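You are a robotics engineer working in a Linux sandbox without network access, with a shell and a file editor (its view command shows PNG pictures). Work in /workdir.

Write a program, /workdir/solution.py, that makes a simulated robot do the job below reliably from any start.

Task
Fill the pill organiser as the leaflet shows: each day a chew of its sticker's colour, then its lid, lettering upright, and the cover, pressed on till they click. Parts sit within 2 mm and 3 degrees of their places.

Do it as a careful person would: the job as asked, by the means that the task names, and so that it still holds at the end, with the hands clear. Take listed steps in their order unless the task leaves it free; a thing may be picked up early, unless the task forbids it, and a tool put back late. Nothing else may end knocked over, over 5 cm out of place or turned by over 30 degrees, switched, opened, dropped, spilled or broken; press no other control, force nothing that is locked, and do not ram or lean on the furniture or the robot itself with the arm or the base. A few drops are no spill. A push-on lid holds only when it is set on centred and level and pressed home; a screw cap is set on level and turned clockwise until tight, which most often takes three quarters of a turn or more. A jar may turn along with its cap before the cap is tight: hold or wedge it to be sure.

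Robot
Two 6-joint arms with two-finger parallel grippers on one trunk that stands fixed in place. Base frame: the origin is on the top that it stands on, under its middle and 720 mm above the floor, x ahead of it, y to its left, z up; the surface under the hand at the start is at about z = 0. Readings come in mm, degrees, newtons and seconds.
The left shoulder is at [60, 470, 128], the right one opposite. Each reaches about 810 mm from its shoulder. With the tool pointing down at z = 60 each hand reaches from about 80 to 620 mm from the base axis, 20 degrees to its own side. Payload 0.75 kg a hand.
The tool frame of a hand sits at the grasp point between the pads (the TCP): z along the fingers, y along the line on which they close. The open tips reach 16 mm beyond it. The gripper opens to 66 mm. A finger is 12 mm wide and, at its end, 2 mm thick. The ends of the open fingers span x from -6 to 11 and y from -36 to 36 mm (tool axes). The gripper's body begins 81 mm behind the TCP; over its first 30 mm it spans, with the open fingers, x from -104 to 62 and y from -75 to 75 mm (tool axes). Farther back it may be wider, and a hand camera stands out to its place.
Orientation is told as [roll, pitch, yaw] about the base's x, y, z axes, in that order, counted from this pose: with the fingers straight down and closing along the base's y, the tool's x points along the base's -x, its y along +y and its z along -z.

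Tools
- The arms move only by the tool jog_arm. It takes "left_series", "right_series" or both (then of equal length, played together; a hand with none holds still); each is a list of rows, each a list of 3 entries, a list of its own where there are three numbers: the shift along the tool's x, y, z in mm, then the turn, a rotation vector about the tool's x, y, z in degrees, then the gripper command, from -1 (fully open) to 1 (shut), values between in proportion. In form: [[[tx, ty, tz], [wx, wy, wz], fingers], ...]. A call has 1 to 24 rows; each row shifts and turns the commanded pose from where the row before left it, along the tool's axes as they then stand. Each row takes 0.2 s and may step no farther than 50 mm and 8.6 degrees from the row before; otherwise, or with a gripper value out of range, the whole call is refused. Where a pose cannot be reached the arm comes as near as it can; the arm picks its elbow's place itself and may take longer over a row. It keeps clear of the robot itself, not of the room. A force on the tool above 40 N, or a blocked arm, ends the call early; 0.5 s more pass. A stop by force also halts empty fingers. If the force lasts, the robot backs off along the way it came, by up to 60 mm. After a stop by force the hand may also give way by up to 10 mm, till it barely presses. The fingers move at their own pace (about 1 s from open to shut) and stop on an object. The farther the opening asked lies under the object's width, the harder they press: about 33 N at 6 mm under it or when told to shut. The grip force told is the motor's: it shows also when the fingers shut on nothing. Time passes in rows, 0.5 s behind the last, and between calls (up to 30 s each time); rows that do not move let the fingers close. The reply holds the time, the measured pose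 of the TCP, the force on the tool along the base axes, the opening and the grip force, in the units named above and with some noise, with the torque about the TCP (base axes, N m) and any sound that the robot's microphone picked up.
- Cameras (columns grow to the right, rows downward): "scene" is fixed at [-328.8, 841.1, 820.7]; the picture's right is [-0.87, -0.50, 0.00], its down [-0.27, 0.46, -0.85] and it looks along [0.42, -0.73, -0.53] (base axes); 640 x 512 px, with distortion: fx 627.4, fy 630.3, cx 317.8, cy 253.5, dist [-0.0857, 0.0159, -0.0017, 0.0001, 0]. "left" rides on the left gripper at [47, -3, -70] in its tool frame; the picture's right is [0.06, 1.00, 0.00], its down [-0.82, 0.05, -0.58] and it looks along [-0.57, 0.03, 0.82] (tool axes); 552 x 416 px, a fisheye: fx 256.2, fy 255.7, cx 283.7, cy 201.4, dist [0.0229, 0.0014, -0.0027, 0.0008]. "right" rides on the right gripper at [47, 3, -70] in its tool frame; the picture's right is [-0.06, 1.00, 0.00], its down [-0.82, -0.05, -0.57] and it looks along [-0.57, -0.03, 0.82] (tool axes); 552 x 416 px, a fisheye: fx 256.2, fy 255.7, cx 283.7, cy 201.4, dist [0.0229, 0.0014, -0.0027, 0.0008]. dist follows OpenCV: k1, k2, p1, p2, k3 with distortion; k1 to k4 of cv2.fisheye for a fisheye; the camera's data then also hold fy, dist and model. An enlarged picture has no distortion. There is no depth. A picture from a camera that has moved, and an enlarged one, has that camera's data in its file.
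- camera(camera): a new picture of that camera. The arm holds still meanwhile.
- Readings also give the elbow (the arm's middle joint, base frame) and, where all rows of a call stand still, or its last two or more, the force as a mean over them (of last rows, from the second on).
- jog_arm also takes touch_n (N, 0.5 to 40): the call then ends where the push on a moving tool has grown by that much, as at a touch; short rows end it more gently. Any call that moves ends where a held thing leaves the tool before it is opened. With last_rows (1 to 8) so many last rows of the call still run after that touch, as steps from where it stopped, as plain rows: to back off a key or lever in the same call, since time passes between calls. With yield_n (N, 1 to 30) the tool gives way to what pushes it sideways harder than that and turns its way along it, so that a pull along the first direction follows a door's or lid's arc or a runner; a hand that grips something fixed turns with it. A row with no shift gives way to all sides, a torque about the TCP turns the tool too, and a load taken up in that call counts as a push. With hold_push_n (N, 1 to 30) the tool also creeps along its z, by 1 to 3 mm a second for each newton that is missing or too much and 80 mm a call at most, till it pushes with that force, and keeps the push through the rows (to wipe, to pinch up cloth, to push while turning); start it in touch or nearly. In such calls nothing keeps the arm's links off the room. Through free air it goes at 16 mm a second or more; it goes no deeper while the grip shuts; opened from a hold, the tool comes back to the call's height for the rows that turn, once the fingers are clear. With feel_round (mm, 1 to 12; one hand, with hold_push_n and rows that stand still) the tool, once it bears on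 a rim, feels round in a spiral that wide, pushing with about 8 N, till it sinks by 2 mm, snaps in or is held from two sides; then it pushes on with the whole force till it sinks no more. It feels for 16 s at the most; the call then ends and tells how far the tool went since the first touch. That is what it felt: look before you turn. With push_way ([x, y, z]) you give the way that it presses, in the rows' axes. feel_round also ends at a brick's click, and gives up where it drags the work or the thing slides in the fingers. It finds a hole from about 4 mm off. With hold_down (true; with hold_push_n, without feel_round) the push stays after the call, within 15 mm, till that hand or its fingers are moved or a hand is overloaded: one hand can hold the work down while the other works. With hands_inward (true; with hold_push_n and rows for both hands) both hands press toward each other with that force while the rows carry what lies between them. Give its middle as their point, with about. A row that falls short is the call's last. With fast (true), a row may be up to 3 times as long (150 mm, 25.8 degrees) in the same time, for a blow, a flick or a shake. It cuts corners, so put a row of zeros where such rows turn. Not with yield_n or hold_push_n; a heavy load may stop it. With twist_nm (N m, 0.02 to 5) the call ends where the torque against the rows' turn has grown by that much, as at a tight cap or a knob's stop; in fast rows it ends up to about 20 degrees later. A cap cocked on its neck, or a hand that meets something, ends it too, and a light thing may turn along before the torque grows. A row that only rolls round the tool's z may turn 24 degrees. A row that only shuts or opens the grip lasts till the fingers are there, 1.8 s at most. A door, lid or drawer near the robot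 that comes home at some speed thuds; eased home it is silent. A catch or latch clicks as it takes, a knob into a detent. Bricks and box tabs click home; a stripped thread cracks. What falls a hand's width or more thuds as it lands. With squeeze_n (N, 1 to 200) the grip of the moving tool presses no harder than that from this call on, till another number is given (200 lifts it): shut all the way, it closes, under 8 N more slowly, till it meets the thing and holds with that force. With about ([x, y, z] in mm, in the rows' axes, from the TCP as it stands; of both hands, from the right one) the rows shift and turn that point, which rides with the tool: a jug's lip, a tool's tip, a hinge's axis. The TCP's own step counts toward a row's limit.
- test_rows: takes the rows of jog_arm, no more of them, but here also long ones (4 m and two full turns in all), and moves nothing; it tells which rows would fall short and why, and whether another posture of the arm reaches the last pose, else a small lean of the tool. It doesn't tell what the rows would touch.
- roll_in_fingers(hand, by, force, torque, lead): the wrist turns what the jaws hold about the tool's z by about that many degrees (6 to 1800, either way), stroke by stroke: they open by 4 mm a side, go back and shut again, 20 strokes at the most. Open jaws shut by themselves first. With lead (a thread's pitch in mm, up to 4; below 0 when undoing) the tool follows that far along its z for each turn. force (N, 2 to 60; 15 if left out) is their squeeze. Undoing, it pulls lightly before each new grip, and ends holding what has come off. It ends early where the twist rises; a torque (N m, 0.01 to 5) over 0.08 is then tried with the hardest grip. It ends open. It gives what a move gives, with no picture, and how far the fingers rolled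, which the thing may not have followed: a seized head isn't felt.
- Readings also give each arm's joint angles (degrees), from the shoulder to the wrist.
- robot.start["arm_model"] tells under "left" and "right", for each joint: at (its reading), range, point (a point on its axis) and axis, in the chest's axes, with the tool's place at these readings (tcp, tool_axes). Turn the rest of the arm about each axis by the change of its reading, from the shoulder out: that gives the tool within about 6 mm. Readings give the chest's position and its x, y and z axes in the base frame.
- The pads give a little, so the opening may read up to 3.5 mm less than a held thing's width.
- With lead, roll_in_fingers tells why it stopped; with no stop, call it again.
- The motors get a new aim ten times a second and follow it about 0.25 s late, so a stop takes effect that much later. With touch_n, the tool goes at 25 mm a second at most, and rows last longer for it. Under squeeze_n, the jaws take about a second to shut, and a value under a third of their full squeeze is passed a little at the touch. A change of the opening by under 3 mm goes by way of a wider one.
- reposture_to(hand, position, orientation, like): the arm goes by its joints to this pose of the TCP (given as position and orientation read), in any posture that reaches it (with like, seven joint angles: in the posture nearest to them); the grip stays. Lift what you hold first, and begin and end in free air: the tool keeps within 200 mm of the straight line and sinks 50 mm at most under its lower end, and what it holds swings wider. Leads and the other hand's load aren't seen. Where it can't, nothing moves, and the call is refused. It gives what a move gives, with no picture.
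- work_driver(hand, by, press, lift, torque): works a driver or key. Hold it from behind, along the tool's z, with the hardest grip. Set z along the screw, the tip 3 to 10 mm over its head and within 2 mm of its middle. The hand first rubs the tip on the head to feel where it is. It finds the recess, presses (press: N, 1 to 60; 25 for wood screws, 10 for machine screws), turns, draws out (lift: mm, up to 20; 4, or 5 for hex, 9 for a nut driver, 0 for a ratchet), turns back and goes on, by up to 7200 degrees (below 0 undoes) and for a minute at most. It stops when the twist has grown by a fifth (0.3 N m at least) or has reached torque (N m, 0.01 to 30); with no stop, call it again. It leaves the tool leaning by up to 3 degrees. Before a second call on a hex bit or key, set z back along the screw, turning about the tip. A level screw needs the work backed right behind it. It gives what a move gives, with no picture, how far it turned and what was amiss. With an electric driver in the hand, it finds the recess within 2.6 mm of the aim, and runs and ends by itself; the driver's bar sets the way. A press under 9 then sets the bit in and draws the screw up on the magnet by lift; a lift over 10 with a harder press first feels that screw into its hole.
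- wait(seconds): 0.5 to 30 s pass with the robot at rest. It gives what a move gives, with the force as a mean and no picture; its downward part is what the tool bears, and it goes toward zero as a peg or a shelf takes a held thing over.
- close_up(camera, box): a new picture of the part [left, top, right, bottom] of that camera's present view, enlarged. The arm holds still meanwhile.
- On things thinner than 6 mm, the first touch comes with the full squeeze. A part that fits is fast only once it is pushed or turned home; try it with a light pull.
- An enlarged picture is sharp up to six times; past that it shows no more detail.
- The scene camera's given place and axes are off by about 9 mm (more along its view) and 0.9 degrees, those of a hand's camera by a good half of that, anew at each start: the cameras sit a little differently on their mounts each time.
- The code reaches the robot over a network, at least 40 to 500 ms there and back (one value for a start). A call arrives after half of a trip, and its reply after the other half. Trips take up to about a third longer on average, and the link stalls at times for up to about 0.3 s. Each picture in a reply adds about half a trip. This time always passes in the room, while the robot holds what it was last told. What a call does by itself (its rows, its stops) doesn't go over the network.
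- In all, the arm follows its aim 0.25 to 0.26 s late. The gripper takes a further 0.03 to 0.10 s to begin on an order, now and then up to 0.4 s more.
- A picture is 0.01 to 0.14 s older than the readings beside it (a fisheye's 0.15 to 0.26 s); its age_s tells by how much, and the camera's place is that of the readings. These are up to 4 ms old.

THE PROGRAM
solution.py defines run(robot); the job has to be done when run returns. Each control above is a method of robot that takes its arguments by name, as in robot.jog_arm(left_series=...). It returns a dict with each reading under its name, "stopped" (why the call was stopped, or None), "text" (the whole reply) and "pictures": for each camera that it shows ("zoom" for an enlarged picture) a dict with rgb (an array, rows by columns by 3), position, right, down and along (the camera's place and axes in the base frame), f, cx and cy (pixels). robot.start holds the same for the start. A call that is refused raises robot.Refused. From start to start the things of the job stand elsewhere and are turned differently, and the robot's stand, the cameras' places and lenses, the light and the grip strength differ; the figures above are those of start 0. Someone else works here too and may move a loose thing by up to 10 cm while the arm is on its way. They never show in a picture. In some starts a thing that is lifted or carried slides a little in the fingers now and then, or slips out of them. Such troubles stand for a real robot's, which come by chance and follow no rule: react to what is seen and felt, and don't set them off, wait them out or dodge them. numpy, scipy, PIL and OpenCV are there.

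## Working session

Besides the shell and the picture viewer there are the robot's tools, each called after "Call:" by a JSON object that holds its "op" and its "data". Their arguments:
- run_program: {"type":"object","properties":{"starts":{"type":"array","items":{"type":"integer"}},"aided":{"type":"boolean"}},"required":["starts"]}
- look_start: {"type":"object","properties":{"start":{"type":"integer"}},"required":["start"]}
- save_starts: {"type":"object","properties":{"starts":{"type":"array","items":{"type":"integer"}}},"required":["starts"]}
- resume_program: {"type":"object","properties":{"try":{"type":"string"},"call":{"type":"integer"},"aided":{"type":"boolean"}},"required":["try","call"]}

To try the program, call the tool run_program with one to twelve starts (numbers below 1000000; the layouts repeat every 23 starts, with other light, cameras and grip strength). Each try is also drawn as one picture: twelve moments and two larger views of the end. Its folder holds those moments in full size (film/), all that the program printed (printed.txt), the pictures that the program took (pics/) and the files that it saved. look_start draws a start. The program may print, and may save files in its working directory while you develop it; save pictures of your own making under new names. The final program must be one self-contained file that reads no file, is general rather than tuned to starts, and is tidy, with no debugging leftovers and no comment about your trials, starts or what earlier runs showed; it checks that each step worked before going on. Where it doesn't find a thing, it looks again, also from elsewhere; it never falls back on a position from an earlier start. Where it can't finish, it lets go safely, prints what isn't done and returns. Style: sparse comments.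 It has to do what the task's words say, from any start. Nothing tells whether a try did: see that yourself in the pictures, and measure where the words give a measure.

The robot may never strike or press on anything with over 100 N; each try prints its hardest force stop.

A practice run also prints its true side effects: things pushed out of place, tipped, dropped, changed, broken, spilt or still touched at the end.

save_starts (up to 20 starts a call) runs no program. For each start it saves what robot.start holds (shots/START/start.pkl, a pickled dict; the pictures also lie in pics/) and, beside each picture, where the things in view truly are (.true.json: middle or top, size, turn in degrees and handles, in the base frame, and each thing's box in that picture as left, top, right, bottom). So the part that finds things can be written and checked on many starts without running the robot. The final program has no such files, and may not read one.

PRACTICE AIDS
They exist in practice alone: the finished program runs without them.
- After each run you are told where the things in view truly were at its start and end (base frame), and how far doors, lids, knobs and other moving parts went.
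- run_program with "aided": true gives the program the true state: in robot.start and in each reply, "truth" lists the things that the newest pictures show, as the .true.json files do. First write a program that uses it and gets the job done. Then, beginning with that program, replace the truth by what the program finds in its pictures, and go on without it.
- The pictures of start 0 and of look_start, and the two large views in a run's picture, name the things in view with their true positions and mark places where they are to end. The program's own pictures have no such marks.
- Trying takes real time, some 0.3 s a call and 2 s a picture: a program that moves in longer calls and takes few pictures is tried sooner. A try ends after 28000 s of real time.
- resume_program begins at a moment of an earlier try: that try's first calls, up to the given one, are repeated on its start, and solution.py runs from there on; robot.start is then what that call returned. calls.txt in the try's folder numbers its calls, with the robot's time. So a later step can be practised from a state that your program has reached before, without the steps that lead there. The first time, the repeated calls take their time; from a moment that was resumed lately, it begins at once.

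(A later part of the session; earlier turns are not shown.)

```bash
cd /workdir; cat src/57_plan.py; sed -n 1,300p src/60_job.py
```

```text
# ---------------------------------------------------------------- planning

TILTS, STEEPEST = (0, 8, -8, 15, -15, 22, -22, 30, -30, 37, -37), (-47, 39)
# Tilt, sideways lean and play between the fingers, for taking a fallen part.
TO_TURN = [(tilt, 0, 11) for tilt in STEEPEST]
IN_THE_OPEN = TO_TURN + [(tilt, 0, play) for tilt in (0, 15, -15, 30, -30) for play in (11, 5)]
IN_A_CELL = [(tilt, lean, 3.2) for tilt in (0, 12, -12) for lean in (0, 4, -4, 8, -8, 12, -12)]


class Hold:
    """An arm, and its hand's pose in a part's frame."""

    def __init__(self, arm, tips, width, play):
        self.arm, self.width, self.opening = arm, width, min(66, width + play)
        self.grasp = tips @ pose(axes=DOWN) @ pose(-TIP)
        self.points = apply(self.grasp, hand_points(self.opening))
        self.tilt, self.across = np.degrees(np.arcsin(-tips[2, 0].clip(-1, 1))), abs(tips[1, 1]) < 0.5


def plain_hold(arm, kind, yaw, tilt):
    """A hold for a standing part. On a lid the fingers stay above the plug, and a steep hold is off its middle."""
    across, shift, depth = yaw % 180 == 90, 0, kind.depth
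    if kind is LID and abs(tilt) >= 30:
        shift = np.sign(tilt) * (abs(tilt) - 29)
    elif kind is LID and not across:
        depth -= 5 * abs(np.sin(tilt * DEG))
    tips = flat(0, 0, kind.top - depth, yaw * DEG) @ pose((shift, 0, 0), turn((0, tilt * DEG, 0)))
    return Hold(arm, tips, kind.size[0 if across else 1], 13)


def odd_holds(arm, kind, place, styles):
    """Holds for a part that lies anyhow, about each of its axes that is roughly level."""
    up = place[2, :3]
    for k, sign in itertools.product(range(3 if kind is CHEW else 2), (1, -1)):
        y = sign * np.eye(3)[k]
        if abs(y @ up) < 0.6:
            x = unit(np.cross(y, up))
            for tilt, lean, play in styles:
                axes = np.c_[x, y, np.cross(x, y)] @ turn((0, tilt * DEG, 0)) @ turn((lean * DEG, 0, 0))
                surface = np.min(kind.size / 2 / (np.abs(axes[:, 2]) + 1e-9))
                for back in {max(0, min(1.5, surface - 4)), max(0, surface - 3.6)}:
                    yield Hold(arm, pose(kind.middle + back * axes[:, 2], axes), kind.size[k], play)


def laid(kind, grip):
    """How a hand with this grip can lay a part on the table, and how many quarter turns that is from upright."""
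    for face in np.vstack([np.eye(3)[::-1], -np.eye(3)]):
        x, y, z = grip[:3, :3] @ face
        tilt = np.degrees(np.arctan2(x, -z))
        if abs(y) < 0.5 and STEEPEST[0] - 10 < tilt < STEEPEST[1] + 10:
            place = pose(axes=turn((0, np.clip(tilt, *STEEPEST) * DEG, 0)) @ DOWN) @ grip
            points = apply(place, vertices(kind.solid))
            return pose(-np.r_[points.mean(0)[:2], points[:, 2].min()]) @ place, 1 - face[2]


def outlook(x, y, z, yaw, pitch):
    return flat(x, y, z, yaw * DEG) @ pose(axes=turn((0, pitch * DEG, 0)) @ DOWN)


def strain(arm, hand):
    """How awkward a pose is for the arm. An elbow that sticks out sideways could meet a wall."""
    q, above = arm.posture(hand), arm.posture(raised(hand, 15), 6 * DEG)
    if q is None or above is None:
        return np.inf
    elbow, roll, body = q[2] / DEG, abs(q[5]) / DEG, apply(hand, (0, 0, -70))[:2]
    cramp = max(0, 182 - np.linalg.norm(body - arm.shoulder[:2])) / 3 + max(0, 100 - np.linalg.norm(body)) / 10
    cramp += max(0, abs(arm.chain(q)[2][2, 1]) - abs(arm.shoulder[1]) - 30) ** 2 / 100
    return max(0, 52 - elbow) ** 2 / 45 + max(0, elbow - 145) ** 2 / 30 + max(0, roll - 150) / 10 + cramp


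class Planner:
    def __init__(self, arms, table):
        self.arms, self.table, self.shunned = arms, table, []
        self.holds = {kind: [plain_hold(arm, kind, yaw, tilt) for arm in arms for yaw in yaws for tilt in TILTS]
                      for kind, yaws in ((CHEW, [0]), (LID, [0, 90, 180, 270]), (COVER, [0, 180]))}

    def shun(self, arm, hand, cost):
        self.shunned.append((arm, inv(hand), cost))

    def cost(self, arm, hand):
        return strain(arm, hand) + sum(cost for other, back, cost in self.shunned
                                       if other is arm and np.abs(unstep(back @ hand) / spread(6, 4)).max() < 1)

    def takes(self, part):
        """For each hold, its cost and the best of the part's like poses."""
        found = [(hold, place, cost) for hold in self.holds[part.kind] for place in part.kind.alike(part.place)
                 if (cost := self.cost(hold.arm, place @ hold.grasp)) < np.inf]
        risks = self.table.risk(np.array([apply(place, hold.points) for hold, place, _ in found]), part) if found else []
        ways = [(hold, (cost + risk + abs(hold.tilt) / 25, place)) for (hold, place, cost), risk in zip(found, risks)]
        return dict(sorted(ways, key=lambda way: -way[1][0]))

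    def gives(self, kind, seat):
        """The same for the seat. A camera that stands out beyond the organiser's end sees little of it."""
        middle, ways = self.table.reckoning.organiser[:2, 3], []
        for hold in self.holds[kind]:
            if kind.lean[0] <= round(hold.tilt) <= kind.lean[1] and not hold.across:
                for place in kind.alike(seat)[::max(1, kind.turns // 2)]:
                    blind = np.linalg.norm(apply(place @ hold.grasp, (47, 0, -70))[:2] - middle) > 135
                    if (cost := self.cost(hold.arm, place @ hold.grasp)) < np.inf:
                        ways.append((hold, (cost + 1.5 * blind + abs(hold.tilt) / 25, place)))
        return dict(sorted(ways, key=lambda way: -way[1][0]))

    def plan(self, parts, seat):
        """The part, its hold, and its poses where it lies and where it goes: its seat or a resting place."""
        kind = parts[0].kind
        gives, takes = self.gives(kind, seat), {part: self.takes(part) for part in parts}
        direct = [(cost + gives[hold][0] - part.place[1, 3] / 300, part, hold, place, gives[hold][1])
                  for part in parts for hold, (cost, place) in takes[part].items() if hold in gives]
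        best = min(direct, key=lambda way: way[0], default=(np.inf,))
        easiest = min([(cost, k) for k, part in enumerate(parts) for cost, _ in takes[part].values()], default=None)
        if kind is not COVER and easiest and gives and best[0] > easiest[0] + min(cost for cost, _ in gives.values()) + 3.5:
            part = parts[easiest[1]]
            best = min(best, self.relay(part, takes[part], gives), key=lambda way: way[0])
        if best[0] == np.inf:
            raise Impasse(f"the {parts[0]} is out of reach")
        return best[1:]

    def rests(self, part):
        for rank, spot in enumerate(self.table.free_spots(part)):
            for yaw in np.arange(0, 360, 45) * DEG:
                yield rank / 5, flat(*spot, yaw)

    def relay(self, part, takes, gives):
        """A place to put the part down, from which it can be taken to its seat."""
        takes, gives = (sorted(ways.items(), key=lambda way: way[1][0])[:4] for ways in (takes, gives))
        best = (np.inf,)
        for extra, rest in self.rests(part):
            there, onward = ([cost + self.cost(hold.arm, rest @ hold.grasp) for hold, (cost, _) in ways] for ways in (takes, gives))
            hold, (_, place) = takes[np.argmin(there)]
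            if (cost := 3 + extra + min(there) + min(onward)) < best[0]:
                best = cost, part, hold, place, rest
        return best

    def odd_takes(self, part, place, styles):
        """The holds for a fallen part, each with its cost. Those that can turn it upright come cheaper."""
        holds = [hold for arm in self.arms for hold in odd_holds(arm, part.kind, place, styles)]
        risks = self.table.risk(np.array([apply(place, hold.points) for hold in holds]), part,
                                WALLS if styles is IN_A_CELL else ORGANISER)
        ways = []
        for hold, risk in zip(holds, risks):
            if risk < 50 and (cost := self.cost(hold.arm, place @ hold.grasp)) < np.inf:
                lie, turns = laid(part.kind, inv(hold.grasp))
                tips = hold.grasp @ pose(TIP)
                cost += np.linalg.norm(tips[:3, 3] - part.kind.middle) / 4 + 4 * (1 - (lie @ tips)[2, 2] ** 2)
                ways.append((cost + risk + 9 * turns, hold))
        return sorted(ways, key=lambda way: way[0])

    def righting(self, part):
        x, y, z = apply(inv(self.table.reckoning.organiser) @ part.place, part.kind.middle)
        sunk = abs(x - CELL_X) < 20 and abs(y) < 124 and z < RIM
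        ways = self.odd_takes(part, part.place, IN_A_CELL if sunk and part.kind is CHEW else IN_THE_OPEN)
        if not ways:
            raise Impasse(f"the {part} has fallen where the fingers cannot take it")
        return ways[0][1]

    def landings(self, part, arm, grip):
        """Poses in which to leave a held part, the best first. One that is not upright must let it be turned further."""
        lie, turns = laid(part.kind, grip)
        rests = [(extra + min(200, strain(arm, rest @ lie @ inv(grip))), rest @ lie) for extra, rest in self.rests(part)]
        risks = self.table.risk(np.array([apply(rest @ inv(grip), hand_points(arm.gap + 11)) for _, rest in rests]), part)
        rests = sorted(((cost + risk, rest) for (cost, rest), risk in zip(rests, risks)), key=lambda way: way[0])[:20]
        if turns:
            rests = [(cost + min([99] + [way[0] for way in self.odd_takes(part, rest, TO_TURN)]), rest) for cost, rest in rests]
        return [rest for _, rest in sorted(rests, key=lambda way: way[0])]

    def overview(self, cover):
        """A pose above the cover, or nearer to the robot, from which the hand's camera sees both its ends."""
        arm, place, ways = cover.hold.arm, cover.place, []
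        camera, inward = arm.mount[:3, 3], -np.sign(place[:2, 3] @ place[:2, 1])
        for yaw, pitch, x, y in itertools.product((0, 180), (0, 12, 24, 36), range(-120, 121, 30), (0, 40, 80)):
            hand = outlook(x, inward * y, 200, yaw, pitch) @ pose(-camera)
            ends, spun = apply(inv(hand), COVER_ENDS), hand[:3, 1] @ cover.hold.grasp[:3, 1] < 0
            if arm.lens.shows(apply(inv(arm.mount), ends), 15).all() and not hidden(ends, camera, finger_solids(66)).any():
                ways.append((self.cost(arm, place @ hand) + np.hypot(x, y) / 30 + 3 * spun, place @ hand))
        return min(ways, key=lambda way: way[0])[1]

    def viewpoints(self, at):
        """An arm, and poses from which its camera looks down on a point from three sides."""
        offers = []
        for arm in self.arms:
            chosen = []
            for side in (20, 140, 260):
                slant = pose(at, turn((0, 0, side * DEG)) @ turn((0, 22 * DEG, 0)))
                hands = [slant @ outlook(0, 0, 0, roll, 15) @ pose(-TIP - (0, 0, 80)) for roll in range(0, 360, 30)]
                costs = self.table.risk(np.array([apply(hand, hand_points(66)) for hand in hands]), None)
                costs += [strain(arm, hand) + 10 * (1 + hand[2, 2]) for hand in hands]
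                chosen.append((min(costs.min(), 50), hands[costs.argmin()]))
            offers.append((sum(cost for cost, _ in chosen), arm, [hand for cost, hand in chosen if cost < 50]))
        return min(offers, key=lambda offer: offer[0])[1:]


# ---------------------------------------------------------------- the job

# Where a hand looks from: x, y, z, yaw, pitch.
OUTLOOKS = {"right": [(330, -100, 200, 0, 10), (400, -200, 250, 90, 10), (300, -120, 150, 160, 0), (200, -130, 250, 90, 15),
                      (200, -250, 250, 90, 10), (440, -400, 270, 0, 10), (250, -470, 270, 0, 10)],
            "left": [(290, 20, 190, -10, 10), (370, 120, 240, -90, 10), (270, 10, 150, -160, 0), (170, 130, 260, -90, 15),
                     (210, 310, 260, -90, 10), (400, 280, 270, -20, 10)]}
SHIFTS = [(0, 0, 0, 0, 0), (-40, 40, 30, 35, 5), (30, 20, -20, -35, -5)]
# Heights of the fingertips.
HIGH, TRAVEL, HOVER, DEEPEST = 100, 72, 65, 17.8


def surroundings(organiser, seat):
    return apply(organiser @ pose((0, seat[1, 3], 17)), corners((42, 54), 18))


def upright(kind, found):
    return pose(apply(found, kind.pivot), levelled(found)[:3, :3]) @ pose(-kind.pivot)


def near_seat(off, share):
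    """Whether a part is within this share of what is allowed."""
    return np.less(apart(off, np.eye(4)), (2 * share, 3 * DEG * share)).all()


def to_floor(part, found, seat, camera):
    """A chew known to stand on the floor is slid there along the line of sight, and its print scaled to suit."""
    ray = apply(found, CHEW.pivot) - camera[:3, 3]
    further = -(inv(seat) @ found)[2, 3] / ray[2]
    part.lettering.scale *= 1 + further
    return pose(further * ray) @ found


class Job:
    def __init__(self, robot):
        self.robot, self.arms = robot, [Arm(robot, side) for side in OUTLOOKS]
        self.arm, self.out = self.arms[0], set(self.arms)
        self.reckoning = self.table = self.planner = None
        # The part in the fingers, and the one that has been touched and is not yet known to be well placed.
        self.held = self.astray = None
        self.steps = [(CHEW, day) for day in range(7)] + [(LID, day) for day in range(7)] + [(COVER, 3)]
        self.flaws, self.clicks_due = [], 0

    @property
    def organiser(self):
        return self.reckoning.organiser

    @property
    def clicks(self):
        """The clicks heard, less the pops of parts that came loose again."""
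        return sum(arm.clicks for arm in self.arms)

    def park(self, arm):
        arm.travel(outlook(300, 0.9 * arm.shoulder[1], 250, 0, 0), 130)
        self.out.discard(arm)

    def use(self, arm):
        for other in self.out - {arm}:
            self.park(other)
        self.arm, self.out = arm, {arm}

    # ------------------------------------------------------------ looking round

    def visit(self, arm, hand, height):
        """Takes the open hand to a pose, if it can get there."""
        self.use(arm)
        arm.opening = 66
        if free := arm.can_travel(hand, height):
            arm.travel(hand, height)
        return free

    def tour(self, shift):
        for arm in self.arms:
            for view in OUTLOOKS[arm.side]:
                if self.visit(arm, outlook(*(view + np.multiply(shift, (1, np.sign(arm.shoulder[1]), 1, 1, 1)))), 130):
                    eye = arm.look()
                    if not self.reckoning and arm.fingers_seen < 0.97:
                        arm.find_fingers(eye)
                    yield eye

    def survey(self):
        eyes = []
        for shift in SHIFTS:
            eyes += self.tour(shift)
            if found := first_sight(eyes):
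                break
        else:
            raise Impasse("the organiser was not found")
        eye, fit = found
        self.reckoning = Reckoning(self.arms, eye.place @ fit.pose)
        self.table = Table(self.reckoning)
        self.planner = Planner(self.arms, self.table)
        plan = apply(self.organiser, patch((-40, 40), (-130, 130), RIM))
        eyes.sort(key=lambda other: (other is not eye, other.arm is not eye.arm,
                                     -other.colours(plan)[1].mean() * sharpness(other, self.organiser)))
        near = [eye for eye in eyes if self.sight_organiser(eye) is not None]
        self.reckoning.rework()
        for arm in self.arms:
            arm.white = white_balance([eye for eye in near if eye.arm is arm], self.organiser)
        for eye in eyes:
            eye.rgb /= eye.arm.white
        self.take_stock(eyes)
        self.table.colours = [sticker_colour(near, self.organiser, day) for day in range(7)]

    def take_stock(self, eyes):
        for eye in eyes:
            eye.place = eye.arm.camera(eye.q)
            eye.blockers = np.vstack([eye.blockers, carried(inv(eye.place) @ self.organiser, ORGANISER, -0.5)])
            self.table.note(eye)
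        for cover in spot_cover(eyes, self.organiser):
            self.table.merge(cover)

    def find(self, kind, name):
        for shift in SHIFTS[1:] + SHIFTS[:1]:
            if not self.table.candidates(kind, name):
                self.take_stock(list(self.tour(shift)))
        return self.table.candidates(kind, name)

    def sight_organiser(self, eye, guess=None, blockers=()):
        """The organiser's pose as this picture shows it, or None."""
        arm, pivot = eye.arm, np.array([0, 0, 20.0])
        doubt = self.reckoning.doubt(arm, eye.q, self.organiser, pivot)
        seen = inv(arm.camera(eye.q)) @ (self.organiser if guess is None else guess)
        lids = [carried(seen @ inv(self.organiser) @ part.place, LID.solid, 1) for part in self.table.seated if part.kind is LID]
        options = {"pivot": pivot, "blockers": np.vstack([eye.blockers, *blockers, *lids])}
        reach = np.linalg.norm(doubt[:2])
        strip = Fit(eye, strip_edges, seen, 3 * doubt, min(30, 6 * reach), **options)
        fit = max((Fit(eye, organiser_edges, start, k * doubt, min(30, times * reach), **options)
                   for start, k, times in ((seen, 2, 3), (seen, 4, 6), (strip.pose, 3, 0.6))), key=lambda fit: fit.score)
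        if doubt[1] > 6:
            fit = slide_along(eye, fit, 2 * doubt)
        if fit.share < 0.55 or fit.count < (40 if reach < 6 else 250):
            return None
        if guess is None and not self.reckoning.learn(arm, eye.q, fit):
            return None
        eye.place = arm.camera(eye.q)
        return eye.place @ fit.pose

    def measure(self, eye, part, place, sigma, reach, blockers=None):
        """Fits the part's outline, starting from where it is thought to be."""
        kind, (inside, outside) = part.kind, part.colours(eye, place)
        tint = eye.haze(inside, outside) if kind is COVER else eye.tint(vivid(inside), dull(outside))
        if kind is COVER and not eye.colours(apply(place, COVER_ENDS))[1].all():
            # From one end alone, a shift along its length cannot be told from a slope.
            sigma = sigma * (0.05, 1, 1, 1, 1, 1)
        return Fit(eye, kind.edges, inv(eye.place) @ place, sigma, reach, kind.pivot, tint, blockers)

    def recognise(self, eye, part, place, sigma, reach, blockers=None):
        """The pose of a part that has been seen closely before: by its lettering, or else by its outline."""
        if part.lettering:
            seen, likeness = part.lettering.match(eye, inv(eye.place) @ place, sigma, reach)
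            if likeness > 0.7:
                return eye.place @ seen
        fit = self.measure(eye, part, place, sigma, reach, blockers)
        return eye.place @ fit.pose if fit.share > 0.45 else None

    # ------------------------------------------------------------ picking up

    def still_there(self, part):
        """Looks down on the part, and notes what else has changed nearby."""
        kind, name, planned = part.kind, part.name, part.place
        part.weight = min(part.weight, 0.3)
        self.table.note(self.arm.look())
        return (part in self.table.parts and (part.kind, part.name) == (kind, name)
                and np.less(apart(part.place, planned), (10, 20 * DEG)).all())

    def cover_there(self, part):
        """Finds the cover from high enough to see all of it; true if it is about where it was thought to be."""
        arm, planned = self.arm, part.place
        hand = self.planner.overview(part)
        self.planner.shun(arm, hand, 1.5)
        if not self.visit(arm, hand, HIGH):
            return False
        eye = arm.look()
        self.sight_organiser(eye)
        fits = [self.measure(eye, part, guess.place, spread((15, 10, 2), (0.7, 0.7, 4)), 14)
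                for guess in [part] + spot_cover([eye], self.organiser)]
        fit = max(fits, key=lambda fit: (ends_matched(fit), fit.score))
        if not ends_matched(fit):
            self.table.forget(part)
        part.place = upright(COVER, eye.place @ fit.pose)
        return ends_matched(fit) == 2 and apart(part.place, planned)[0] < 20

    def locate(self, part, sigma, reach, learn=True):
        arm, kind = self.arm, part.kind
        eye = arm.look(None if kind is COVER else apply(part.place, corners(kind.half, kind.top, 16)))
        fit = self.measure(eye, part, part.place, sigma, reach)
        if kind is COVER:
            if not ends_matched(fit):
                raise Trouble(f"the {part} is not where it was")
        else:
            inside, outside = part.colours(eye, eye.place @ fit.pose)
            if fit.share < 0.55 or abs(chroma(vivid(inside)) - chroma(dull(outside))) < 0.12:
                self.table.forget(part)
                raise Trouble(f"the {part} is not where it was")
            if learn:
                self.reckoning.learn(arm, eye.q, fit, loose=True)
        part.place = upright(kind, arm.camera() @ fit.pose)
        part.lettering = Lettering(eye, kind, inv(arm.camera()) @ part.place) if kind is CHEW else None
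        return eye

    def pick(self, part):
        arm, kind, grasp = self.arm, part.kind, part.hold.grasp
        eye = self.locate(part, spread((6, 6, 3), (1, 1, 6)), 9)
        if kind is LID and apart(turned := bar_side(eye, part.place), part.place)[1] > 1:
            part.place = turned
            raise Trouble(f"the {part} lies the other way round")
        arm.travel(raised(part.place @ grasp, kind.depth + 8), HOVER)
        self.locate(part, spread((3, 3, 1.5), (0.6, 0.6, 3)), 4)
        arm.settle(raised(part.place @ grasp, kind.depth + 4), within=1.5)
        arm.move(raised(part.place @ grasp, 1))
        for again in (True, True, False):
            arm.settle(part.place @ grasp)
            if kind is CHEW:
                self.locate(part, spread((1.5, 1.5, 0.4), (0.3, 0.3, 2)), 3, learn=False)
            self.grip(part)
            x, y, z = (grasp @ part.grip)[:3, 3]
            if not again or np.linalg.norm((x / 2, y / 2, z)) < 0.2 * kind.depth + 0.3:
                return
            self.held = None
            arm.fingers(part.hold.opening)

    def grip(self, part):
        arm, grasp = self.arm, part.hold.grasp
        self.table.forget(part)
        self.astray = part
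        arm.fingers(0, part.kind.squeeze)
        if not self.gripping(part):
            raise Trouble(f"the {part} was missed")
        # The fingers centre the part and square it up.
        x, _, z, _, pitch, _ = unstep(pose(-TIP) @ inv(arm.hand) @ part.place @ grasp @ pose(TIP))
        part.grip, self.held = pose(TIP) @ step([x, 0, z, 0, pitch, 0]) @ pose(-TIP) @ inv(grasp), part

    def gripping(self, part):
        return self.arm.opening == 0 and -4.5 < self.arm.gap - part.hold.width < 2.5

    def check_grip(self, eye):
        """Sees how the part lies in the fingers."""
        arm, part = self.arm, self.held
        thought = arm.hand @ part.grip
        loose = spread((0.8, 2, 2), (3, 1, 1)) if part.hold.across else spread((2, 0.8, 2), (1, 3, 1))
        found = self.recognise(eye, part, thought, spread(0.4, 0.7) if part.lettering else loose, 5)
        if found is not None and part.lettering and np.linalg.norm((found - thought)[:3, 3]) > 1:
            found = self.recognise(eye, part, thought, loose, 5)
        if found is None or not self.gripping(part):
            raise Trouble(f"the {part} has shifted in the fingers")
        part.grip = inv(arm.hand) @ found

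    # ------------------------------------------------------------ putting down

    def carry(self, place, above):
        arm, part = self.arm, self.held
        arm.travel(raised(place, above) @ inv(part.grip), HIGH if part.kind is COVER else TRAVEL)
        if not self.gripping(part):
            raise Trouble(f"the {part} slipped out")

    def sight(self, seat, organiser=None):
        """Compares the held part with the organiser in one picture; gives the organiser's pose."""
        arm, part = self.arm, self.held
        kind, near = part.kind, self.organiser if organiser is None else organiser
        if kind is COVER:
            eye, held = arm.look(), []
        else:
            eye = arm.look(np.vstack([apply(arm.hand @ part.grip, corners(kind.half, kind.top, 5)), surroundings(near, seat)]))
            self.check_grip(eye)
            held = [carried(inv(eye.place) @ arm.hand @ part.grip, kind.solid, 1)]
        organiser = self.sight_organiser(eye, organiser, held)
        if organiser is None:
            raise Trouble("the organiser is not seen well enough")
        return organiser

    def steer(self, place, above, within, tries=14):
        grip = self.held.grip
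        slack = (0.5, 40, 90) if self.held.kind is COVER else (0.5 if above else 1, 10, 25)
        self.arm.settle(raised(place, above) @ inv(grip), grip[:3, 3], within, slack, tries)

    def let_go(self, opening):
        self.arm.fingers(opening)
        self.held = None
        self.arm.lift(HOVER)

    def put_down(self, place):
        arm, part = self.arm, self.held
        arm.travel(raised(place, 8) @ inv(part.grip), HIGH if part.kind is COVER else TRAVEL)
        if arm.gap < 5:
            raise Trouble(f"the {part} slipped out")
        self.steer(place, 2, 2, 4)
        self.steer(place, 0, 1.0, 3)
        part.place = arm.hand @ part.grip
        self.let_go(arm.gap + 11)

    def set_aside(self):
        """Leaves the held part on a clear piece of the table, the cover where it came from."""
        part = self.held
        if part.kind is COVER:
            self.put_down(part.place)
            return self.stands(part)
        rests = self.planner.landings(part, self.arm, part.grip)
        rest = next((rest for rest in rests if self.reaches(rest @ inv(part.grip))), None)
        if rest is None:
```

```bash
cd /workdir; sed -n 300,700p src/60_job.py
```

```text
        if rest is None:
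            raise Trouble(f"there is no room to put the {part} down")
        self.put_down(rest)

    def stands(self, part):
        part.place, part.weight = flat(*part.place[:2, 3], 0, heading(part.place)), 1.0
        self.table.parts.append(part)
        self.astray = None

    def seated(self, part, seat):
        part.place = self.organiser @ seat
        self.table.seated.append(part)
        self.held = self.astray = None
        self.steps.pop(0)

    def inspect(self, part, seat):
        """The organiser's pose, and that of the released part as seen from its seat."""
        eye = self.arm.look(surroundings(self.organiser, seat))
        organiser = self.sight_organiser(eye, self.organiser)
        if organiser is None:
            raise Trouble("the organiser is not seen well enough")
        blockers = np.vstack([eye.blockers, carried(inv(eye.place) @ organiser, WALLS[:-1], 0.3)])
        reach = 8 if part.kind is CHEW else 2.5
        found = self.recognise(eye, part, organiser @ seat, spread((3, 3, 0.2), (0.4, 0.4, 4)), reach, blockers)
        if found is None:
            raise Trouble(f"the {part} is not seen in its place")
        if part.kind is CHEW:
            found = to_floor(part, found, organiser @ seat, eye.place)
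        off = inv(organiser @ seat) @ found
        return organiser, flat(*apply(off, part.kind.pivot)[:2], 0, heading(off))

    # ------------------------------------------------------------ chews

    def tip_height(self, organiser):
        return apply(inv(organiser) @ self.arm.hand, TIP)[2]

    def touch_down(self, seat, organiser):
        """Lowers the chew till it is on the cell's floor, or sinks no further."""
        arm, part, heights = self.arm, self.held, [np.inf]
        for _ in range(3):
            self.steer(organiser @ seat, 0, 0.8, 1)
            organiser = self.sight(seat, organiser)
            heights.append((inv(organiser @ seat) @ arm.hand @ part.grip)[2, 3])
            blocked = heights[-2] - 0.4 < heights[-1] < 2.5
            if heights[-1] < 0 or blocked:
                part.grip = inv(arm.hand) @ to_floor(part, arm.hand @ part.grip, organiser @ seat, arm.camera())
            if heights[-1] < 1 or blocked:
                break
        return organiser

    def set_chew(self, seat, organiser):
        """Even a short fall makes a chew bounce, but fingers that open too deep in the cell jam in its rim."""
        arm, part = self.arm, self.held
        for _ in range(4):
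            self.steer(organiser @ seat, 2.5, 0.7, 8)
            organiser = self.touch_down(seat, organiser)
            off, tips = inv(organiser @ seat) @ arm.hand @ part.grip, self.tip_height(organiser)
            if near_seat(off, 0.55) and off[2, 3] < 1.5 or tips < DEEPEST:
                break
        if tips < DEEPEST:
            self.steer(organiser @ seat, off[2, 3] + DEEPEST + 1 - tips, 0.7)
        arm.fingers(arm.gap + 3.2)
        if arm.gap < arm.opening - 1.1:
            arm.fingers(arm.gap - 0.5)
        self.held = None

    def reach_in(self, part, seat, organiser, off, lean):
        """Brings the open fingers round a chew in its cell. They lean toward the cell's middle, to clear the rim."""
        arm, depth = self.arm, CHEW_TOP - CHEW.depth

        def hand(above):
            side = off[1, 3]
            tips = pose((0, -np.clip(side / 8, -0.5, 0.5), depth + above), turn((np.clip(side * lean, -0.24, 0.24), 0, 0)))
            return organiser @ seat @ off @ tips @ pose((0, 0, -depth)) @ part.hold.grasp

        arm.opening = part.hold.width + 3.2
        arm.move(hand(10), 8)
        organiser, off = self.inspect(part, seat)
        arm.settle(hand(6), within=0.6)
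        arm.settle(hand(2.5), within=0.8, tries=3)
        arm.settle(hand(0), within=0.8, tries=3)
        return organiser, off

    def seat_chew(self, seat):
        """True if the chew ends in the middle of its cell."""
        arm, part, shallowest = self.arm, self.held, FLOOR + CHEW_TOP - 2
        self.carry(self.organiser @ seat, RIM - FLOOR + 7)
        organiser = self.sight(seat)
        arm.move(raised(organiser @ seat, 7) @ inv(part.grip), 7)
        self.set_chew(seat, self.sight(seat, organiser))
        for share, lean in zip(np.linspace(0.6, 0.92, 9), itertools.cycle((0.05, 0.035, 0.07))):
            organiser, off = self.inspect(part, seat)
            if near_seat(off, share) or self.tip_height(organiser) > shallowest:
                arm.lift(HOVER)
                organiser, off = self.inspect(part, seat)
                if near_seat(off, max(share, 0.8)):
                    return True
                organiser, off = self.reach_in(part, seat, organiser, off, lean)
            if self.tip_height(organiser) < shallowest:
                part.place = organiser @ seat @ off
                self.grip(part)
                self.set_chew(seat, organiser)
        arm.lift(HOVER)
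        return near_seat(self.inspect(part, seat)[1], 1)

    # ------------------------------------------------------------ lids and cover

    def snap_on(self, place, force):
        """Lowers the held part and presses it, feeling round where it bears on a rim. True if it clicks."""
        arm, before = self.arm, self.clicks
        arm.follow(arm.straight(arm.q, raised(place, 1.5) @ inv(self.held.grip), 3))
        if self.clicks <= before:
            arm.press(force, feel_round=3)
        return self.clicks > before

    def snapped(self, seat):
        part = self.held
        self.clicks_due += 1
        self.seated(part, seat)
        self.let_go(part.hold.opening)

    def seat_lid(self, seat):
        """The aim is a little away from the last lid, which pops loose if it is bumped."""
        arm, part, organiser = self.arm, self.held, None
        self.carry(self.organiser @ seat, PLUG + 7)
        for _ in range(3):
            organiser = self.sight(seat, organiser)
            place = organiser @ pose((0, -0.4, 0)) @ seat
            arm.move(raised(place, PLUG + 2.5) @ inv(part.grip), 8)
            self.steer(place, PLUG + 2, 0.9)
            if self.snap_on(place, 15) or "snap" in arm.heard and (inv(place) @ arm.hand @ part.grip)[2, 3] < 2.5:
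                return self.snapped(seat)
            arm.move(raised(place, PLUG + 7) @ inv(part.grip), 8)
        raise Trouble(f"the {part} did not click")

    def seat_cover(self, seat):
        """One end goes on first, with room to spare. Drawn back till that end bears, the other one clears the rim."""
        arm, part, lids, rim = self.arm, self.held, LID.rest + LID_TOP - SHOULDER, RIM - SHOULDER
        arm.move(raised(arm.hand, 12))
        self.check_grip(arm.look())
        self.carry(self.organiser @ seat, lids + 12)
        organiser = self.sight(seat)
        arm.move(raised(organiser @ seat, lids + 6) @ inv(part.grip), 8)
        place = self.sight(seat, organiser) @ seat
        out = np.sign((place[:3, 3] - arm.shoulder) @ place[:3, 0])
        self.steer(place, lids + 4, 0.9)
        self.steer(place @ pose((1.2 * out, 0, 0)), rim + 4, 1.1, 4)
        path = [arm.q]
        for along, above in ((1.2, rim / 2), (-3.8, rim / 2), (-3.8, 2)):
            path += arm.straight(path[-1], place @ pose((along * out, 0, above)) @ inv(part.grip), 1.5)
        arm.follow(path[1:])
        if self.clicks == self.clicks_due:
            self.snap_on(place @ pose((-out, 0, 0)), 20)
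        if self.clicks <= self.clicks_due:
            raise Trouble(f"the {part} did not click")
        self.snapped(seat)

    def push_home(self, part):
        """Presses a lid on again with shut fingers. One that has come out of its place is put on anew."""
        arm, day = part.hold.arm, DAYS.index(part.name)
        seat, tips = LID.seat(day), raised(part.hold.grasp, LID.depth + 4)
        self.use(arm)
        arm.opening = part.hold.opening
        arm.travel(raised(self.organiser @ seat @ tips, 15), TRAVEL)
        if self.lid_sits(part, seat):
            arm.fingers(0)
            arm.move(self.organiser @ seat @ tips, 8)
            arm.settle(self.organiser @ seat @ tips, within=1.2)
            arm.press(15)
            arm.lift(HOVER)
        else:
            self.table.seated.remove(part)
            self.steps.insert(0, (LID, day))
            self.astray, self.clicks_due = part, self.clicks_due - 1

    def answer_pop(self):
        """Goes over the lids, the latest first, till the one that popped has clicked again."""
        for part in [part for part in self.table.seated[::-1] if part.kind is LID]:
            self.push_home(part)
            if self.clicks >= self.clicks_due:
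                return
        self.clicks_due = self.clicks
        self.flaws.append("a lid popped and was not heard to click again")

    def lid_sits(self, part, seat):
        for height in (HOVER, HOVER + 15):
            self.arm.lift(height)
            with contextlib.suppress(Trouble):
                if near_seat(self.inspect(part, seat)[1], 1):
                    return True
        return False

    # ------------------------------------------------------------ fallen parts

    def wide_looks(self, places):
        for place in places:
            arm, hands = self.planner.viewpoints(np.r_[place[:2, 3], 70])
            yield from (arm.look() for hand in hands if self.visit(arm, hand, 130))
        yield from self.tour(SHIFTS[0])

    def examine(self, part, spot):
        """The part's pose, if it lies near that spot."""
        (arm, hands), eyes = self.planner.viewpoints(spot), []
        for hand in hands:
            if self.visit(arm, hand, HIGH):
                eyes.append(arm.look(spot + corners((40, 40), 15)))
                self.sight_organiser(eyes[-1])
        for eye in eyes:
            eye.place = arm.camera(eye.q)
        place = lying_pose(part, eyes, self.table.twins(part), self.table.solids(organiser=WALLS))
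        if place is not None and part.kind is LID:
            return bar_side(max(eyes, key=lambda eye: unit(inv(place) @ eye.place[:, 3])[2]), place)
        return place

    def search(self, part):
        """Looks for a part by its colour, however it lies."""
        tried = []
        for eye in self.wide_looks([self.arm.hand, part.place]):
            for spot in stray_spots(eye, part, self.table.twins(part), self.organiser)[:2]:
                if sum(np.linalg.norm(spot - other) < 25 for other in tried) < 2:
                    tried.append(spot)
                    if (place := self.examine(part, spot)) is not None:
                        return place
        return None

    def close_in(self, part):
        """Corrects a fallen part's pose from one close look."""
        kind, middle = part.kind, apply(part.place, part.kind.middle)
        view = Silhouette(self.arm.look(apply(part.place, vertices(kind.solid, -14))), part, self.table.twins(part))
        if not view.found:
            raise Trouble(f"the {part} is not where it was")
        part.place, _ = match_silhouettes(kind, [view], self.table.solids(organiser=WALLS), part.place[None, :3, :3],
                                          middle, np.repeat((30, 3e4), 3))

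    def rescue(self, part):
        """One move toward getting a stray part to stand on the table again. False if it is not found."""
        place = None if part.kind is COVER else self.search(part)
        if place is None:
            self.astray = None
            return False
        part.place = place
        if place[2, 2] > np.cos(9 * DEG) and place[2, 3] < 4:
            self.stands(part)
            return True
        self.astray, part.hold = part, self.planner.righting(part)
        arm, grasp = part.hold.arm, part.hold.grasp
        self.use(arm)
        self.planner.shun(arm, place @ grasp, 3)
        if self.reaches(place @ grasp):
            arm.opening = part.hold.opening
            arm.travel(place @ grasp @ pose((0, 0, -25)), TRAVEL + 15)
            self.close_in(part)
            arm.settle(part.place @ grasp @ pose((0, 0, -16)), within=0.8)
            arm.move(part.place @ grasp @ pose((0, 0, -1)), 5)
            arm.settle(part.place @ grasp, tries=4)
            self.grip(part)
            self.set_aside()
        return True

    # ------------------------------------------------------------ the steps

    def reaches(self, hand):
        clear = self.arm.can_travel(hand, TRAVEL)
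        if not clear:
            self.planner.shun(self.arm, hand, 20)
        return clear

    def attempt(self, kind, day):
        """One try at a step, or at something that has to come before it."""
        name = {CHEW: self.table.colours[day], LID: DAYS[day], COVER: "clear"}[kind]
        if not (parts := self.find(kind, name)):
            if not self.rescue(Part(kind, name, self.organiser)):
                raise Impasse(f"no {name} {kind.name} was found")
            return
        part, part.hold, part.place, goal = self.planner.plan(parts, self.organiser @ kind.seat(day))
        arm, grasp, seat = part.hold.arm, part.hold.grasp, inv(self.organiser) @ goal
        self.use(arm)
        if not self.reaches(part.place @ grasp):
            return
        arm.opening = part.hold.opening
        if kind is COVER and not self.cover_there(part):
            return
        arm.travel(part.place @ grasp, TRAVEL, descend=False)
        if kind is not COVER and not self.still_there(part) or not self.reaches(goal @ grasp):
            return
        self.planner.shun(arm, part.place @ grasp, 2)
        self.pick(part)
        if goal[2, 3] == 0:
            self.put_down(goal)
            self.stands(part)
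        elif kind is CHEW:
            if not self.seat_chew(seat):
                self.flaws.append(f"{DAYS[day]}'s chew is off the middle of its cell")
            self.seated(part, seat)
        elif kind is LID:
            self.seat_lid(seat)
            if not self.lid_sits(part, seat):
                self.flaws.append(f"{DAYS[day]}'s lid clicked, but was not seen in its place")
        else:
            self.seat_cover(seat)

    def release(self):
        """Empties the hand and takes it up clear of everything."""
        arm = self.arm
        if arm.opening == 0 and self.held and arm.gap > 5:
            self.set_aside()
        elif arm.opening == 0:
            self.let_go(arm.gap + 3.2)
        arm.lift(HOVER)
        self.held, arm.opening = None, 66
        arm.lift(110)

    def recover(self):
        self.release()
        if self.table and not self.astray:
            self.table.note(self.arm.look())

    def work(self):
        effort, upset = collections.Counter(), False
        while self.steps:
            kind, day = self.steps[0]
            effort[kind, day] += 4 if upset else 1
            if effort[kind, day] > 50:
                raise Impasse(f"the {kind.name} could not be put in its place")
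            try:
                if upset:
                    self.recover()
                upset = False
                if not self.table:
                    self.survey()
                elif self.astray:
                    self.rescue(self.astray)
                elif self.clicks < self.clicks_due:
                    self.answer_pop()
                else:
                    self.attempt(kind, day)
            except Trouble as trouble:
                print("Trying again:", trouble)
                upset = True

    def withdraw(self):
        for _ in range(3):
            with contextlib.suppress(Trouble):
                self.release()
                for arm in list(self.out):
                    self.park(arm)
                return

    def undone(self):
        return self.flaws + ["the cover" if kind is COVER else f"{DAYS[day]}'s {kind.name}" for kind, day in self.steps]


def run(robot):
    job = Job(robot)
    try:
        job.work()
    except Exception as reason:
        print("Stopped:", reason)
    job.withdraw()
    print("Not done: " + "; ".join(job.undone()) if job.undone() else "The organiser is filled and closed.")
```

```bash
cd /workdir; cat tmp/mk.sh tmp/lib.py tmp/trace.py tmp/cov.py tmp/sub.py tmp/ov.py; ls runs | tail -30; cp -r src old/src041
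```

```text
#!/bin/bash
# usage: mk.sh experiment.py  -> solution.py
cd /workdir; for f in src/*.py; do cat $f; done > solution.py; cat tmp/dev.py "$@" >> solution.py; python3 -m py_compile solution.py
import glob,pickle,json,time,os
exec(compile("\n".join(open(f).read() for f in sorted(glob.glob('/workdir/src/*.py'))),'lib','exec'))
exec(compile(open('/workdir/tmp/dev.py').read(),'dev','exec'))
class Fake:
    def __init__(s,start): s.start=start
def shot(n): return pickle.load(open(f'/workdir/shots/{n}/start.pkl','rb'))
def mont(ims,path,cols=4,size=480):
    out=[]
    for a in ims:
        k=size/max(a.shape[:2]); a=cv2.resize(np.clip(a,0,255).astype(np.uint8),None,fx=k,fy=k,interpolation=cv2.INTER_AREA)
        if a.ndim==2: a=np.dstack([a]*3)
        out.append(a)
    h=max(a.shape[0] for a in out); w=max(a.shape[1] for a in out)
    out=[np.pad(a,((0,h-a.shape[0]),(0,w-a.shape[1]),(0,0))) for a in out]
    cols=min(cols,len(out))
    while len(out)%cols: out.append(out[0]*0)
    cv2.imwrite(path,np.vstack([np.hstack(out[i:i+cols]) for i in range(0,len(out),cols)])[...,::-1])
# development wrapper: writes trace.txt and overlays, prints little
import resource
_run=run; TR=[]; EYES=[]; JOB=[]; STOP_AFTER=None; DIAG=True
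def tr(*a): TR.append(f'[{len(JOB[0].robot.log)-1 if JOB else 0}] '+' '.join(str(x) for x in a))
_print=print
def print(*a): tr('PRINT',*a); _print(f'[{len(JOB[0].robot.log)-1}]',*[str(x)[:150] for x in a])
_Fi=Fit.__init__
def _fi(s,eye,shape,guess,*a,**k):
    _Fi(s,eye,shape,guess,*a,**k); s.guess=guess; eye.__dict__.setdefault('fits',{})[getattr(shape,'__name__','')]=s
Fit.__init__=_fi
_look=Arm.look
def _lk(s,*a):
    if JOB[0].table: flush()
    e=_look(s,*a); e.n=len(s.robot.log)-1; EYES.append(e); return e
def flush():
    for e in EYES: cv2.imwrite(f'o{e.n:04d}.jpg',draw(e,getattr(e,'fits',{}).values(),str(e.n))[...,::-1])
    EYES.clear(); open('trace.txt','w').write('\n'.join(TR)+'\n')
Arm.look=_lk
def wrapm(cls,name,after):
    f=getattr(cls,name)
    def g(s,*a,**k):
        r=f(s,*a,**k); after(s,r,*a,**k); return r
    setattr(cls,name,g)
def truths(job,key):
    for n,k,r in job.robot.log[::-1]:
        if r.get('truth') and n in('camera','close_up'): return [t for t in r['truth'] if key in t['name']]
    return []
def ftxt(f): return 'none' if f is None else f'{f.share:.2f} {f.count} {vec(pose(-f.pivot)@inv(f.guess)@f.pose@pose(f.pivot))}'
wrapm(Job,'measure',lambda s,r,eye,part,*a,**k:tr('  measure',part,ftxt(r)))
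wrapm(Lettering,'match',lambda s,r,eye,guess,*a:tr('  letter',f'{r[1]:.2f}',vec(pose((0,0,-s.top))@inv(guess)@r[0]@pose((0,0,s.top)))))
wrapm(Job,'sight_organiser',lambda s,r,eye,*a,**k:tr('  org',r is not None,ftxt(eye.fits['organiser_edges'])))
wrapm(Job,'sight',lambda s,r,seat,*a,**k:tr('  on seat',vec(inv(r@seat)@s.arm.hand@s.held.grip)))
wrapm(Arm,'settle',lambda s,r,*a,**k:tr('  settle',round(r,2)))
wrapm(Planner,'plan',lambda s,r,*a:tr('PLAN',r[0],r[1].arm.side,(r[1].across,round(r[1].tilt)),vec(r[2])[[0,1,5]],'->',vec(r[3])[[0,1,2,5]]))
wrapm(Arm,'can_travel',lambda s,r,*a:r or tr('  REFUSED',s.side,s.robot.log[-1][2]['text'][:120].replace('\n',' ')))
wrapm(Job,'still_there',lambda s,r,part:r or tr('  MOVED',part,part in s.table.parts,vec(part.place)[[0,1,5]]))
wrapm(Job,'grip',lambda s,r,part:tr('  grip',part,s.arm.gap,vec(part.hold.grasp@part.grip)))
wrapm(Job,'survey',lambda s,r:tr('SURVEY',vec(s.organiser),s.table.colours,[(str(p),*[int(v) for v in p.place[:2,3]],round(float(p.weight),2)) for p in s.table.parts]))
RES=[]
wrapm(Arm,'find_fingers',lambda s,r,e:tr('  FINGERS',s.side,round(s.fingers_seen,2),vec(inv(s.told_mount)@s.mount)))
_fg=Arm.fingers
def _fing(s,*a,**k):
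    h=s.hand; r=_fg(s,*a,**k); tr('  fingers',round(s.opening,1),'gap',s.gap,'moved',vec(pose(-TIP)@inv(h)@s.hand@pose(TIP)),'elbow',int(s.q[2]/DEG)); return r
Arm.fingers=_fing
_rec=Job.recover; NREC=[0]; MAXREC=5
def _recover(s):
    NREC[0]+=1
    if NREC[0]>MAXREC: raise KeyboardInterrupt('too many troubles')
    _rec(s)
Job.recover=_recover
_tour=Job.tour; NT=[0]; MAXT=4
def _tr(s,*a):
    NT[0]+=1; tr('TOUR',NT[0])
    if NT[0]>MAXT: raise KeyboardInterrupt('too many tours')
    return _tour(s,*a)
Job.tour=_tr
def _insp(s,r,part,seat):
    day=round(3-seat[1,3]/PITCH); up=s.tip_height(r[0])>40
    o=truths(s,'pill org'); t=''; r=r[1]
    if o:
        O=flat(*o[0]['centre'][:2],0,(o[0]['yaw']+90)*DEG); c=apply(O@seat,(0,0,0))
        ts=sorted(truths(s,part.kind.name),key=lambda t:np.hypot(*(t['centre'][:2]-c[:2])))
        if ts: t=f"truth {(np.array(ts[0]['centre'])-[*c[:2],0])@(O@seat)[:3,:3]} yaw {wrap(ts[0]['yaw']-o[0]['yaw'],90):.0f} tilt {ts[0].get('tilt')}"
    tr('SEEN' if up else '  seen',part,day,None if r is None else vec(r),t); RES.append(f"{part.kind.name[0] if up else 'i'}{day}:"+('?' if r is None else f"{np.hypot(*r[:2,3]):.1f}/{abs(heading(r))/DEG:.1f}"))
wrapm(Job,'inspect',_insp)
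def _att(s,r,part,seat):
    day=round(3-seat[1,3]/PITCH); tr('DONE',part.kind.name,day)
wrapm(Job,'seated',_att)
wrapm(Job,'examine',lambda s,r,part,spot:tr('EXAMINE',part,spot,None if r is None else vec(r),[(t['name'],t['centre'],t.get('tilt')) for t in truths(s,part.kind.name) if np.linalg.norm(t['centre']-spot)<40]))
wrapm(Job,'close_in',lambda s,r,part:tr('  close_in',vec(part.place)))
wrapm(Job,'put_down',lambda s,r,place:tr('PUT DOWN',vec(place)))
wrapm(Job,'reach_in',lambda s,r,*a:tr('REACHED IN',round(s.tip_height(r[0]),1)))
wrapm(Planner,'righting',lambda s,r,part:tr('RIGHTING',r.arm.side,r.width,r.opening,vec(part.place@r.grasp@pose(TIP,DOWN)),'turns',laid(part.kind,inv(r.grasp))[1]))
_ms=match_silhouettes
def match_silhouettes(kind,views,*a):
    r=_ms(kind,views,*a); tr('  silhouettes',len(views),round(r[1],2)); return r
_tf=to_floor
def to_floor(part,found,seat,cam):
    r=_tf(part,found,seat,cam); tr('  to_floor',round((inv(seat)@found)[2,3],1),round(part.lettering.scale,3)); return r
_ji=Job.__init__
def _jinit(s,r): _ji(s,r); JOB.append(s); SETUP(s)
Job.__init__=_jinit
def SETUP(job): pass
_work=Job.work
def work(s):
    try: _work(s)
    except Impasse: raise
    except Exception: _print(traceback.format_exc()[-600:]); raise
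Job.work=work
def run(robot):
    R=Rec(robot)
    def hook(n,k,r):
        if r.get('stopped') or r.get('heard'): tr('  EVENT',r.get('heard'),str(r.get('stopped'))[:130])
    R.hook=hook; t0=time.time()
    try: _run(R)
    except BaseException: _print(traceback.format_exc()[-400:])
    finally:
        _print(' '.join(r for r in RES if r[0] in 'ci' or '?' in r),'left',len(JOB[0].steps),'calls',len(R.log),'clock',[r['clock'] for _,_,r in R.log if 'clock' in r][-1],'real',int(time.time()-t0),'MB',resource.getrusage(0).ru_maxrss//1024)
        flush()
        R.save()
MAXREC=6
def SETUP(job):
    job.steps=[(LID,0),(LID,6),(COVER,3)]
def tcover(job):
    for n,k,r in job.robot.log[::-1]:
        t=[t for t in r.get('truth') or [] if 'cover' in t['name']]; o=[t for t in r.get('truth') or [] if 'pill org' in t['name']]
        if t and o: return inv(flat(*o[0]['centre'][:2],0,(o[0]['yaw']+90)*DEG)),t[0]
def rel(job,T):
    x=tcover(job)
    if x is None: return ''
    O,t=x; a=apply(O,t['centre']); b=(inv(job.organiser)@T)[:3,3]
    if a[0]*b[0]<0: a=a*[-1,-1,1]
    return f'err {(b-a)[:2]} z {b[2]:.1f}'
wrapm(Planner,'overview',lambda s,r,p:tr('OVERVIEW',vec(inv(p.place)@r@pose(p.hold.arm.mount[:3,3],DOWN)),round(strain(p.hold.arm,r),1)))
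wrapm(Job,'cover_there',lambda s,r,part:tr('COVER THERE',r,vec(part.place),rel(s,part.place)))
_loc=Job.locate
def locate(s,part,sigma,reach,learn=True):
    p=part.place; e=_loc(s,part,sigma,reach,learn)
    if part.kind is COVER:
        keep=e.fits['cover_edges']; out=[]
        for d in (-40,-25,-15,-8,0,8,15,25,40):
            f=_meas(s,e,part,p@pose((d,0,0)),sigma,reach)
            out.append(max([int(100*f.agree[side*f.edges[:,0]>131].sum()/max(20,(side*f.edges[:,0]>131).sum())) for side in (1,-1)]) if f.count else -1)
        e.fits['cover_edges']=keep; tr('  LOW',rel(s,part.place),out)
    return e
Job.locate=locate
def _meas(s,eye,part,place,sigma,reach):
    inside,outside=part.colours(eye,place)
    return Fit(eye,part.kind.edges,inv(eye.place)@place,sigma*(0.05,1,1,1,1,1),reach,part.kind.pivot,eye.haze(inside,outside))
wrapm(Job,'snap_on',lambda s,r,place,force:tr('  SNAP',r,s.held,vec(inv(place)@s.arm.hand@s.held.grip)))
_sn=Job.snap_on
def snap_on(s,place,force):
    if s.held.kind is COVER:
        t=[t for t in s.robot.camera(camera='scene').get('truth') or [] if 'cover' in t['name'] or 'pill org' in t['name']]
        tr('  HOOKED',vec(inv(place)@s.arm.hand@s.held.grip),[(x['centre'],x['tilt']) for x in t],s.robot.log[-2][2][s.arm.side+'_contact_force'])
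    return _sn(s,place,force)
Job.snap_on=snap_on
NC=[0]
_snapped=Job.snapped
def snapped(s,seat):
    if s.held.kind is COVER and NC[0]<REPEAT:
        NC[0]+=1; tr('COVER OK'); _print('ok',end=' '); raise Trouble('again')
    _snapped(s,seat)
Job.snapped=snapped
REPEAT=2; MAXREC=8
_pr=Arm.press
def press(s,*a,**k):
    h=s.hand; _pr(s,*a,**k); tr('  PRESS moved',apply(s.hand,TIP)-apply(h,TIP))
Arm.press=press
wrapm(Job,'push_home',lambda s,r,part:tr('PUSHED',part,s.clicks,s.clicks_due))
def sub(p,*pairs):
    s=open(p).read()
    for a,b in zip(pairs[::2],pairs[1::2]):
        if isinstance(a,tuple): i=s.index(a[0]); s=s[:i]+b+s[s.index(a[1],i):]
        else:
            assert a in s,(p,a); s=s.replace(a,b)
    open(p,'w').write(s)
import sys,glob,cv2,numpy as np
import os; os.path.exists('/workdir/tmp/a.png') and os.remove('/workdir/tmp/a.png')
exec(open('/workdir/tmp/lib.py').read())
d=f'/workdir/runs/{sys.argv[1]}'; fs=sorted(glob.glob(d+'/o*.jpg')); num=lambda f:int(f[-8:-4])
if ',' in sys.argv[2]: fs=[f for f in fs if num(f) in [int(x) for x in sys.argv[2].split(',') if x]]
else: fs=[f for f in fs if num(f)>=int(sys.argv[2])][:int(sys.argv[3]) if len(sys.argv)>3 else 8]
mont([cv2.imread(f)[...,::-1] for f in fs],'/workdir/tmp/a.png',4 if len(fs)>6 else 3,420 if len(fs)>6 else 500)
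032_start42
033_start0
034_start43
034_start44
034_start45
034_start48
034_start49
034_start50
034_start51
034_start52
034_start53
034_start54
034_start55
034_start56
036_start44
036_start50
036_start52
036_start53
036_start54
036_start56
037_start50
038_start56
039_start56
040_start56
041_start50
041_start53
041_start54
041_start56
041_start57
041_start58
```

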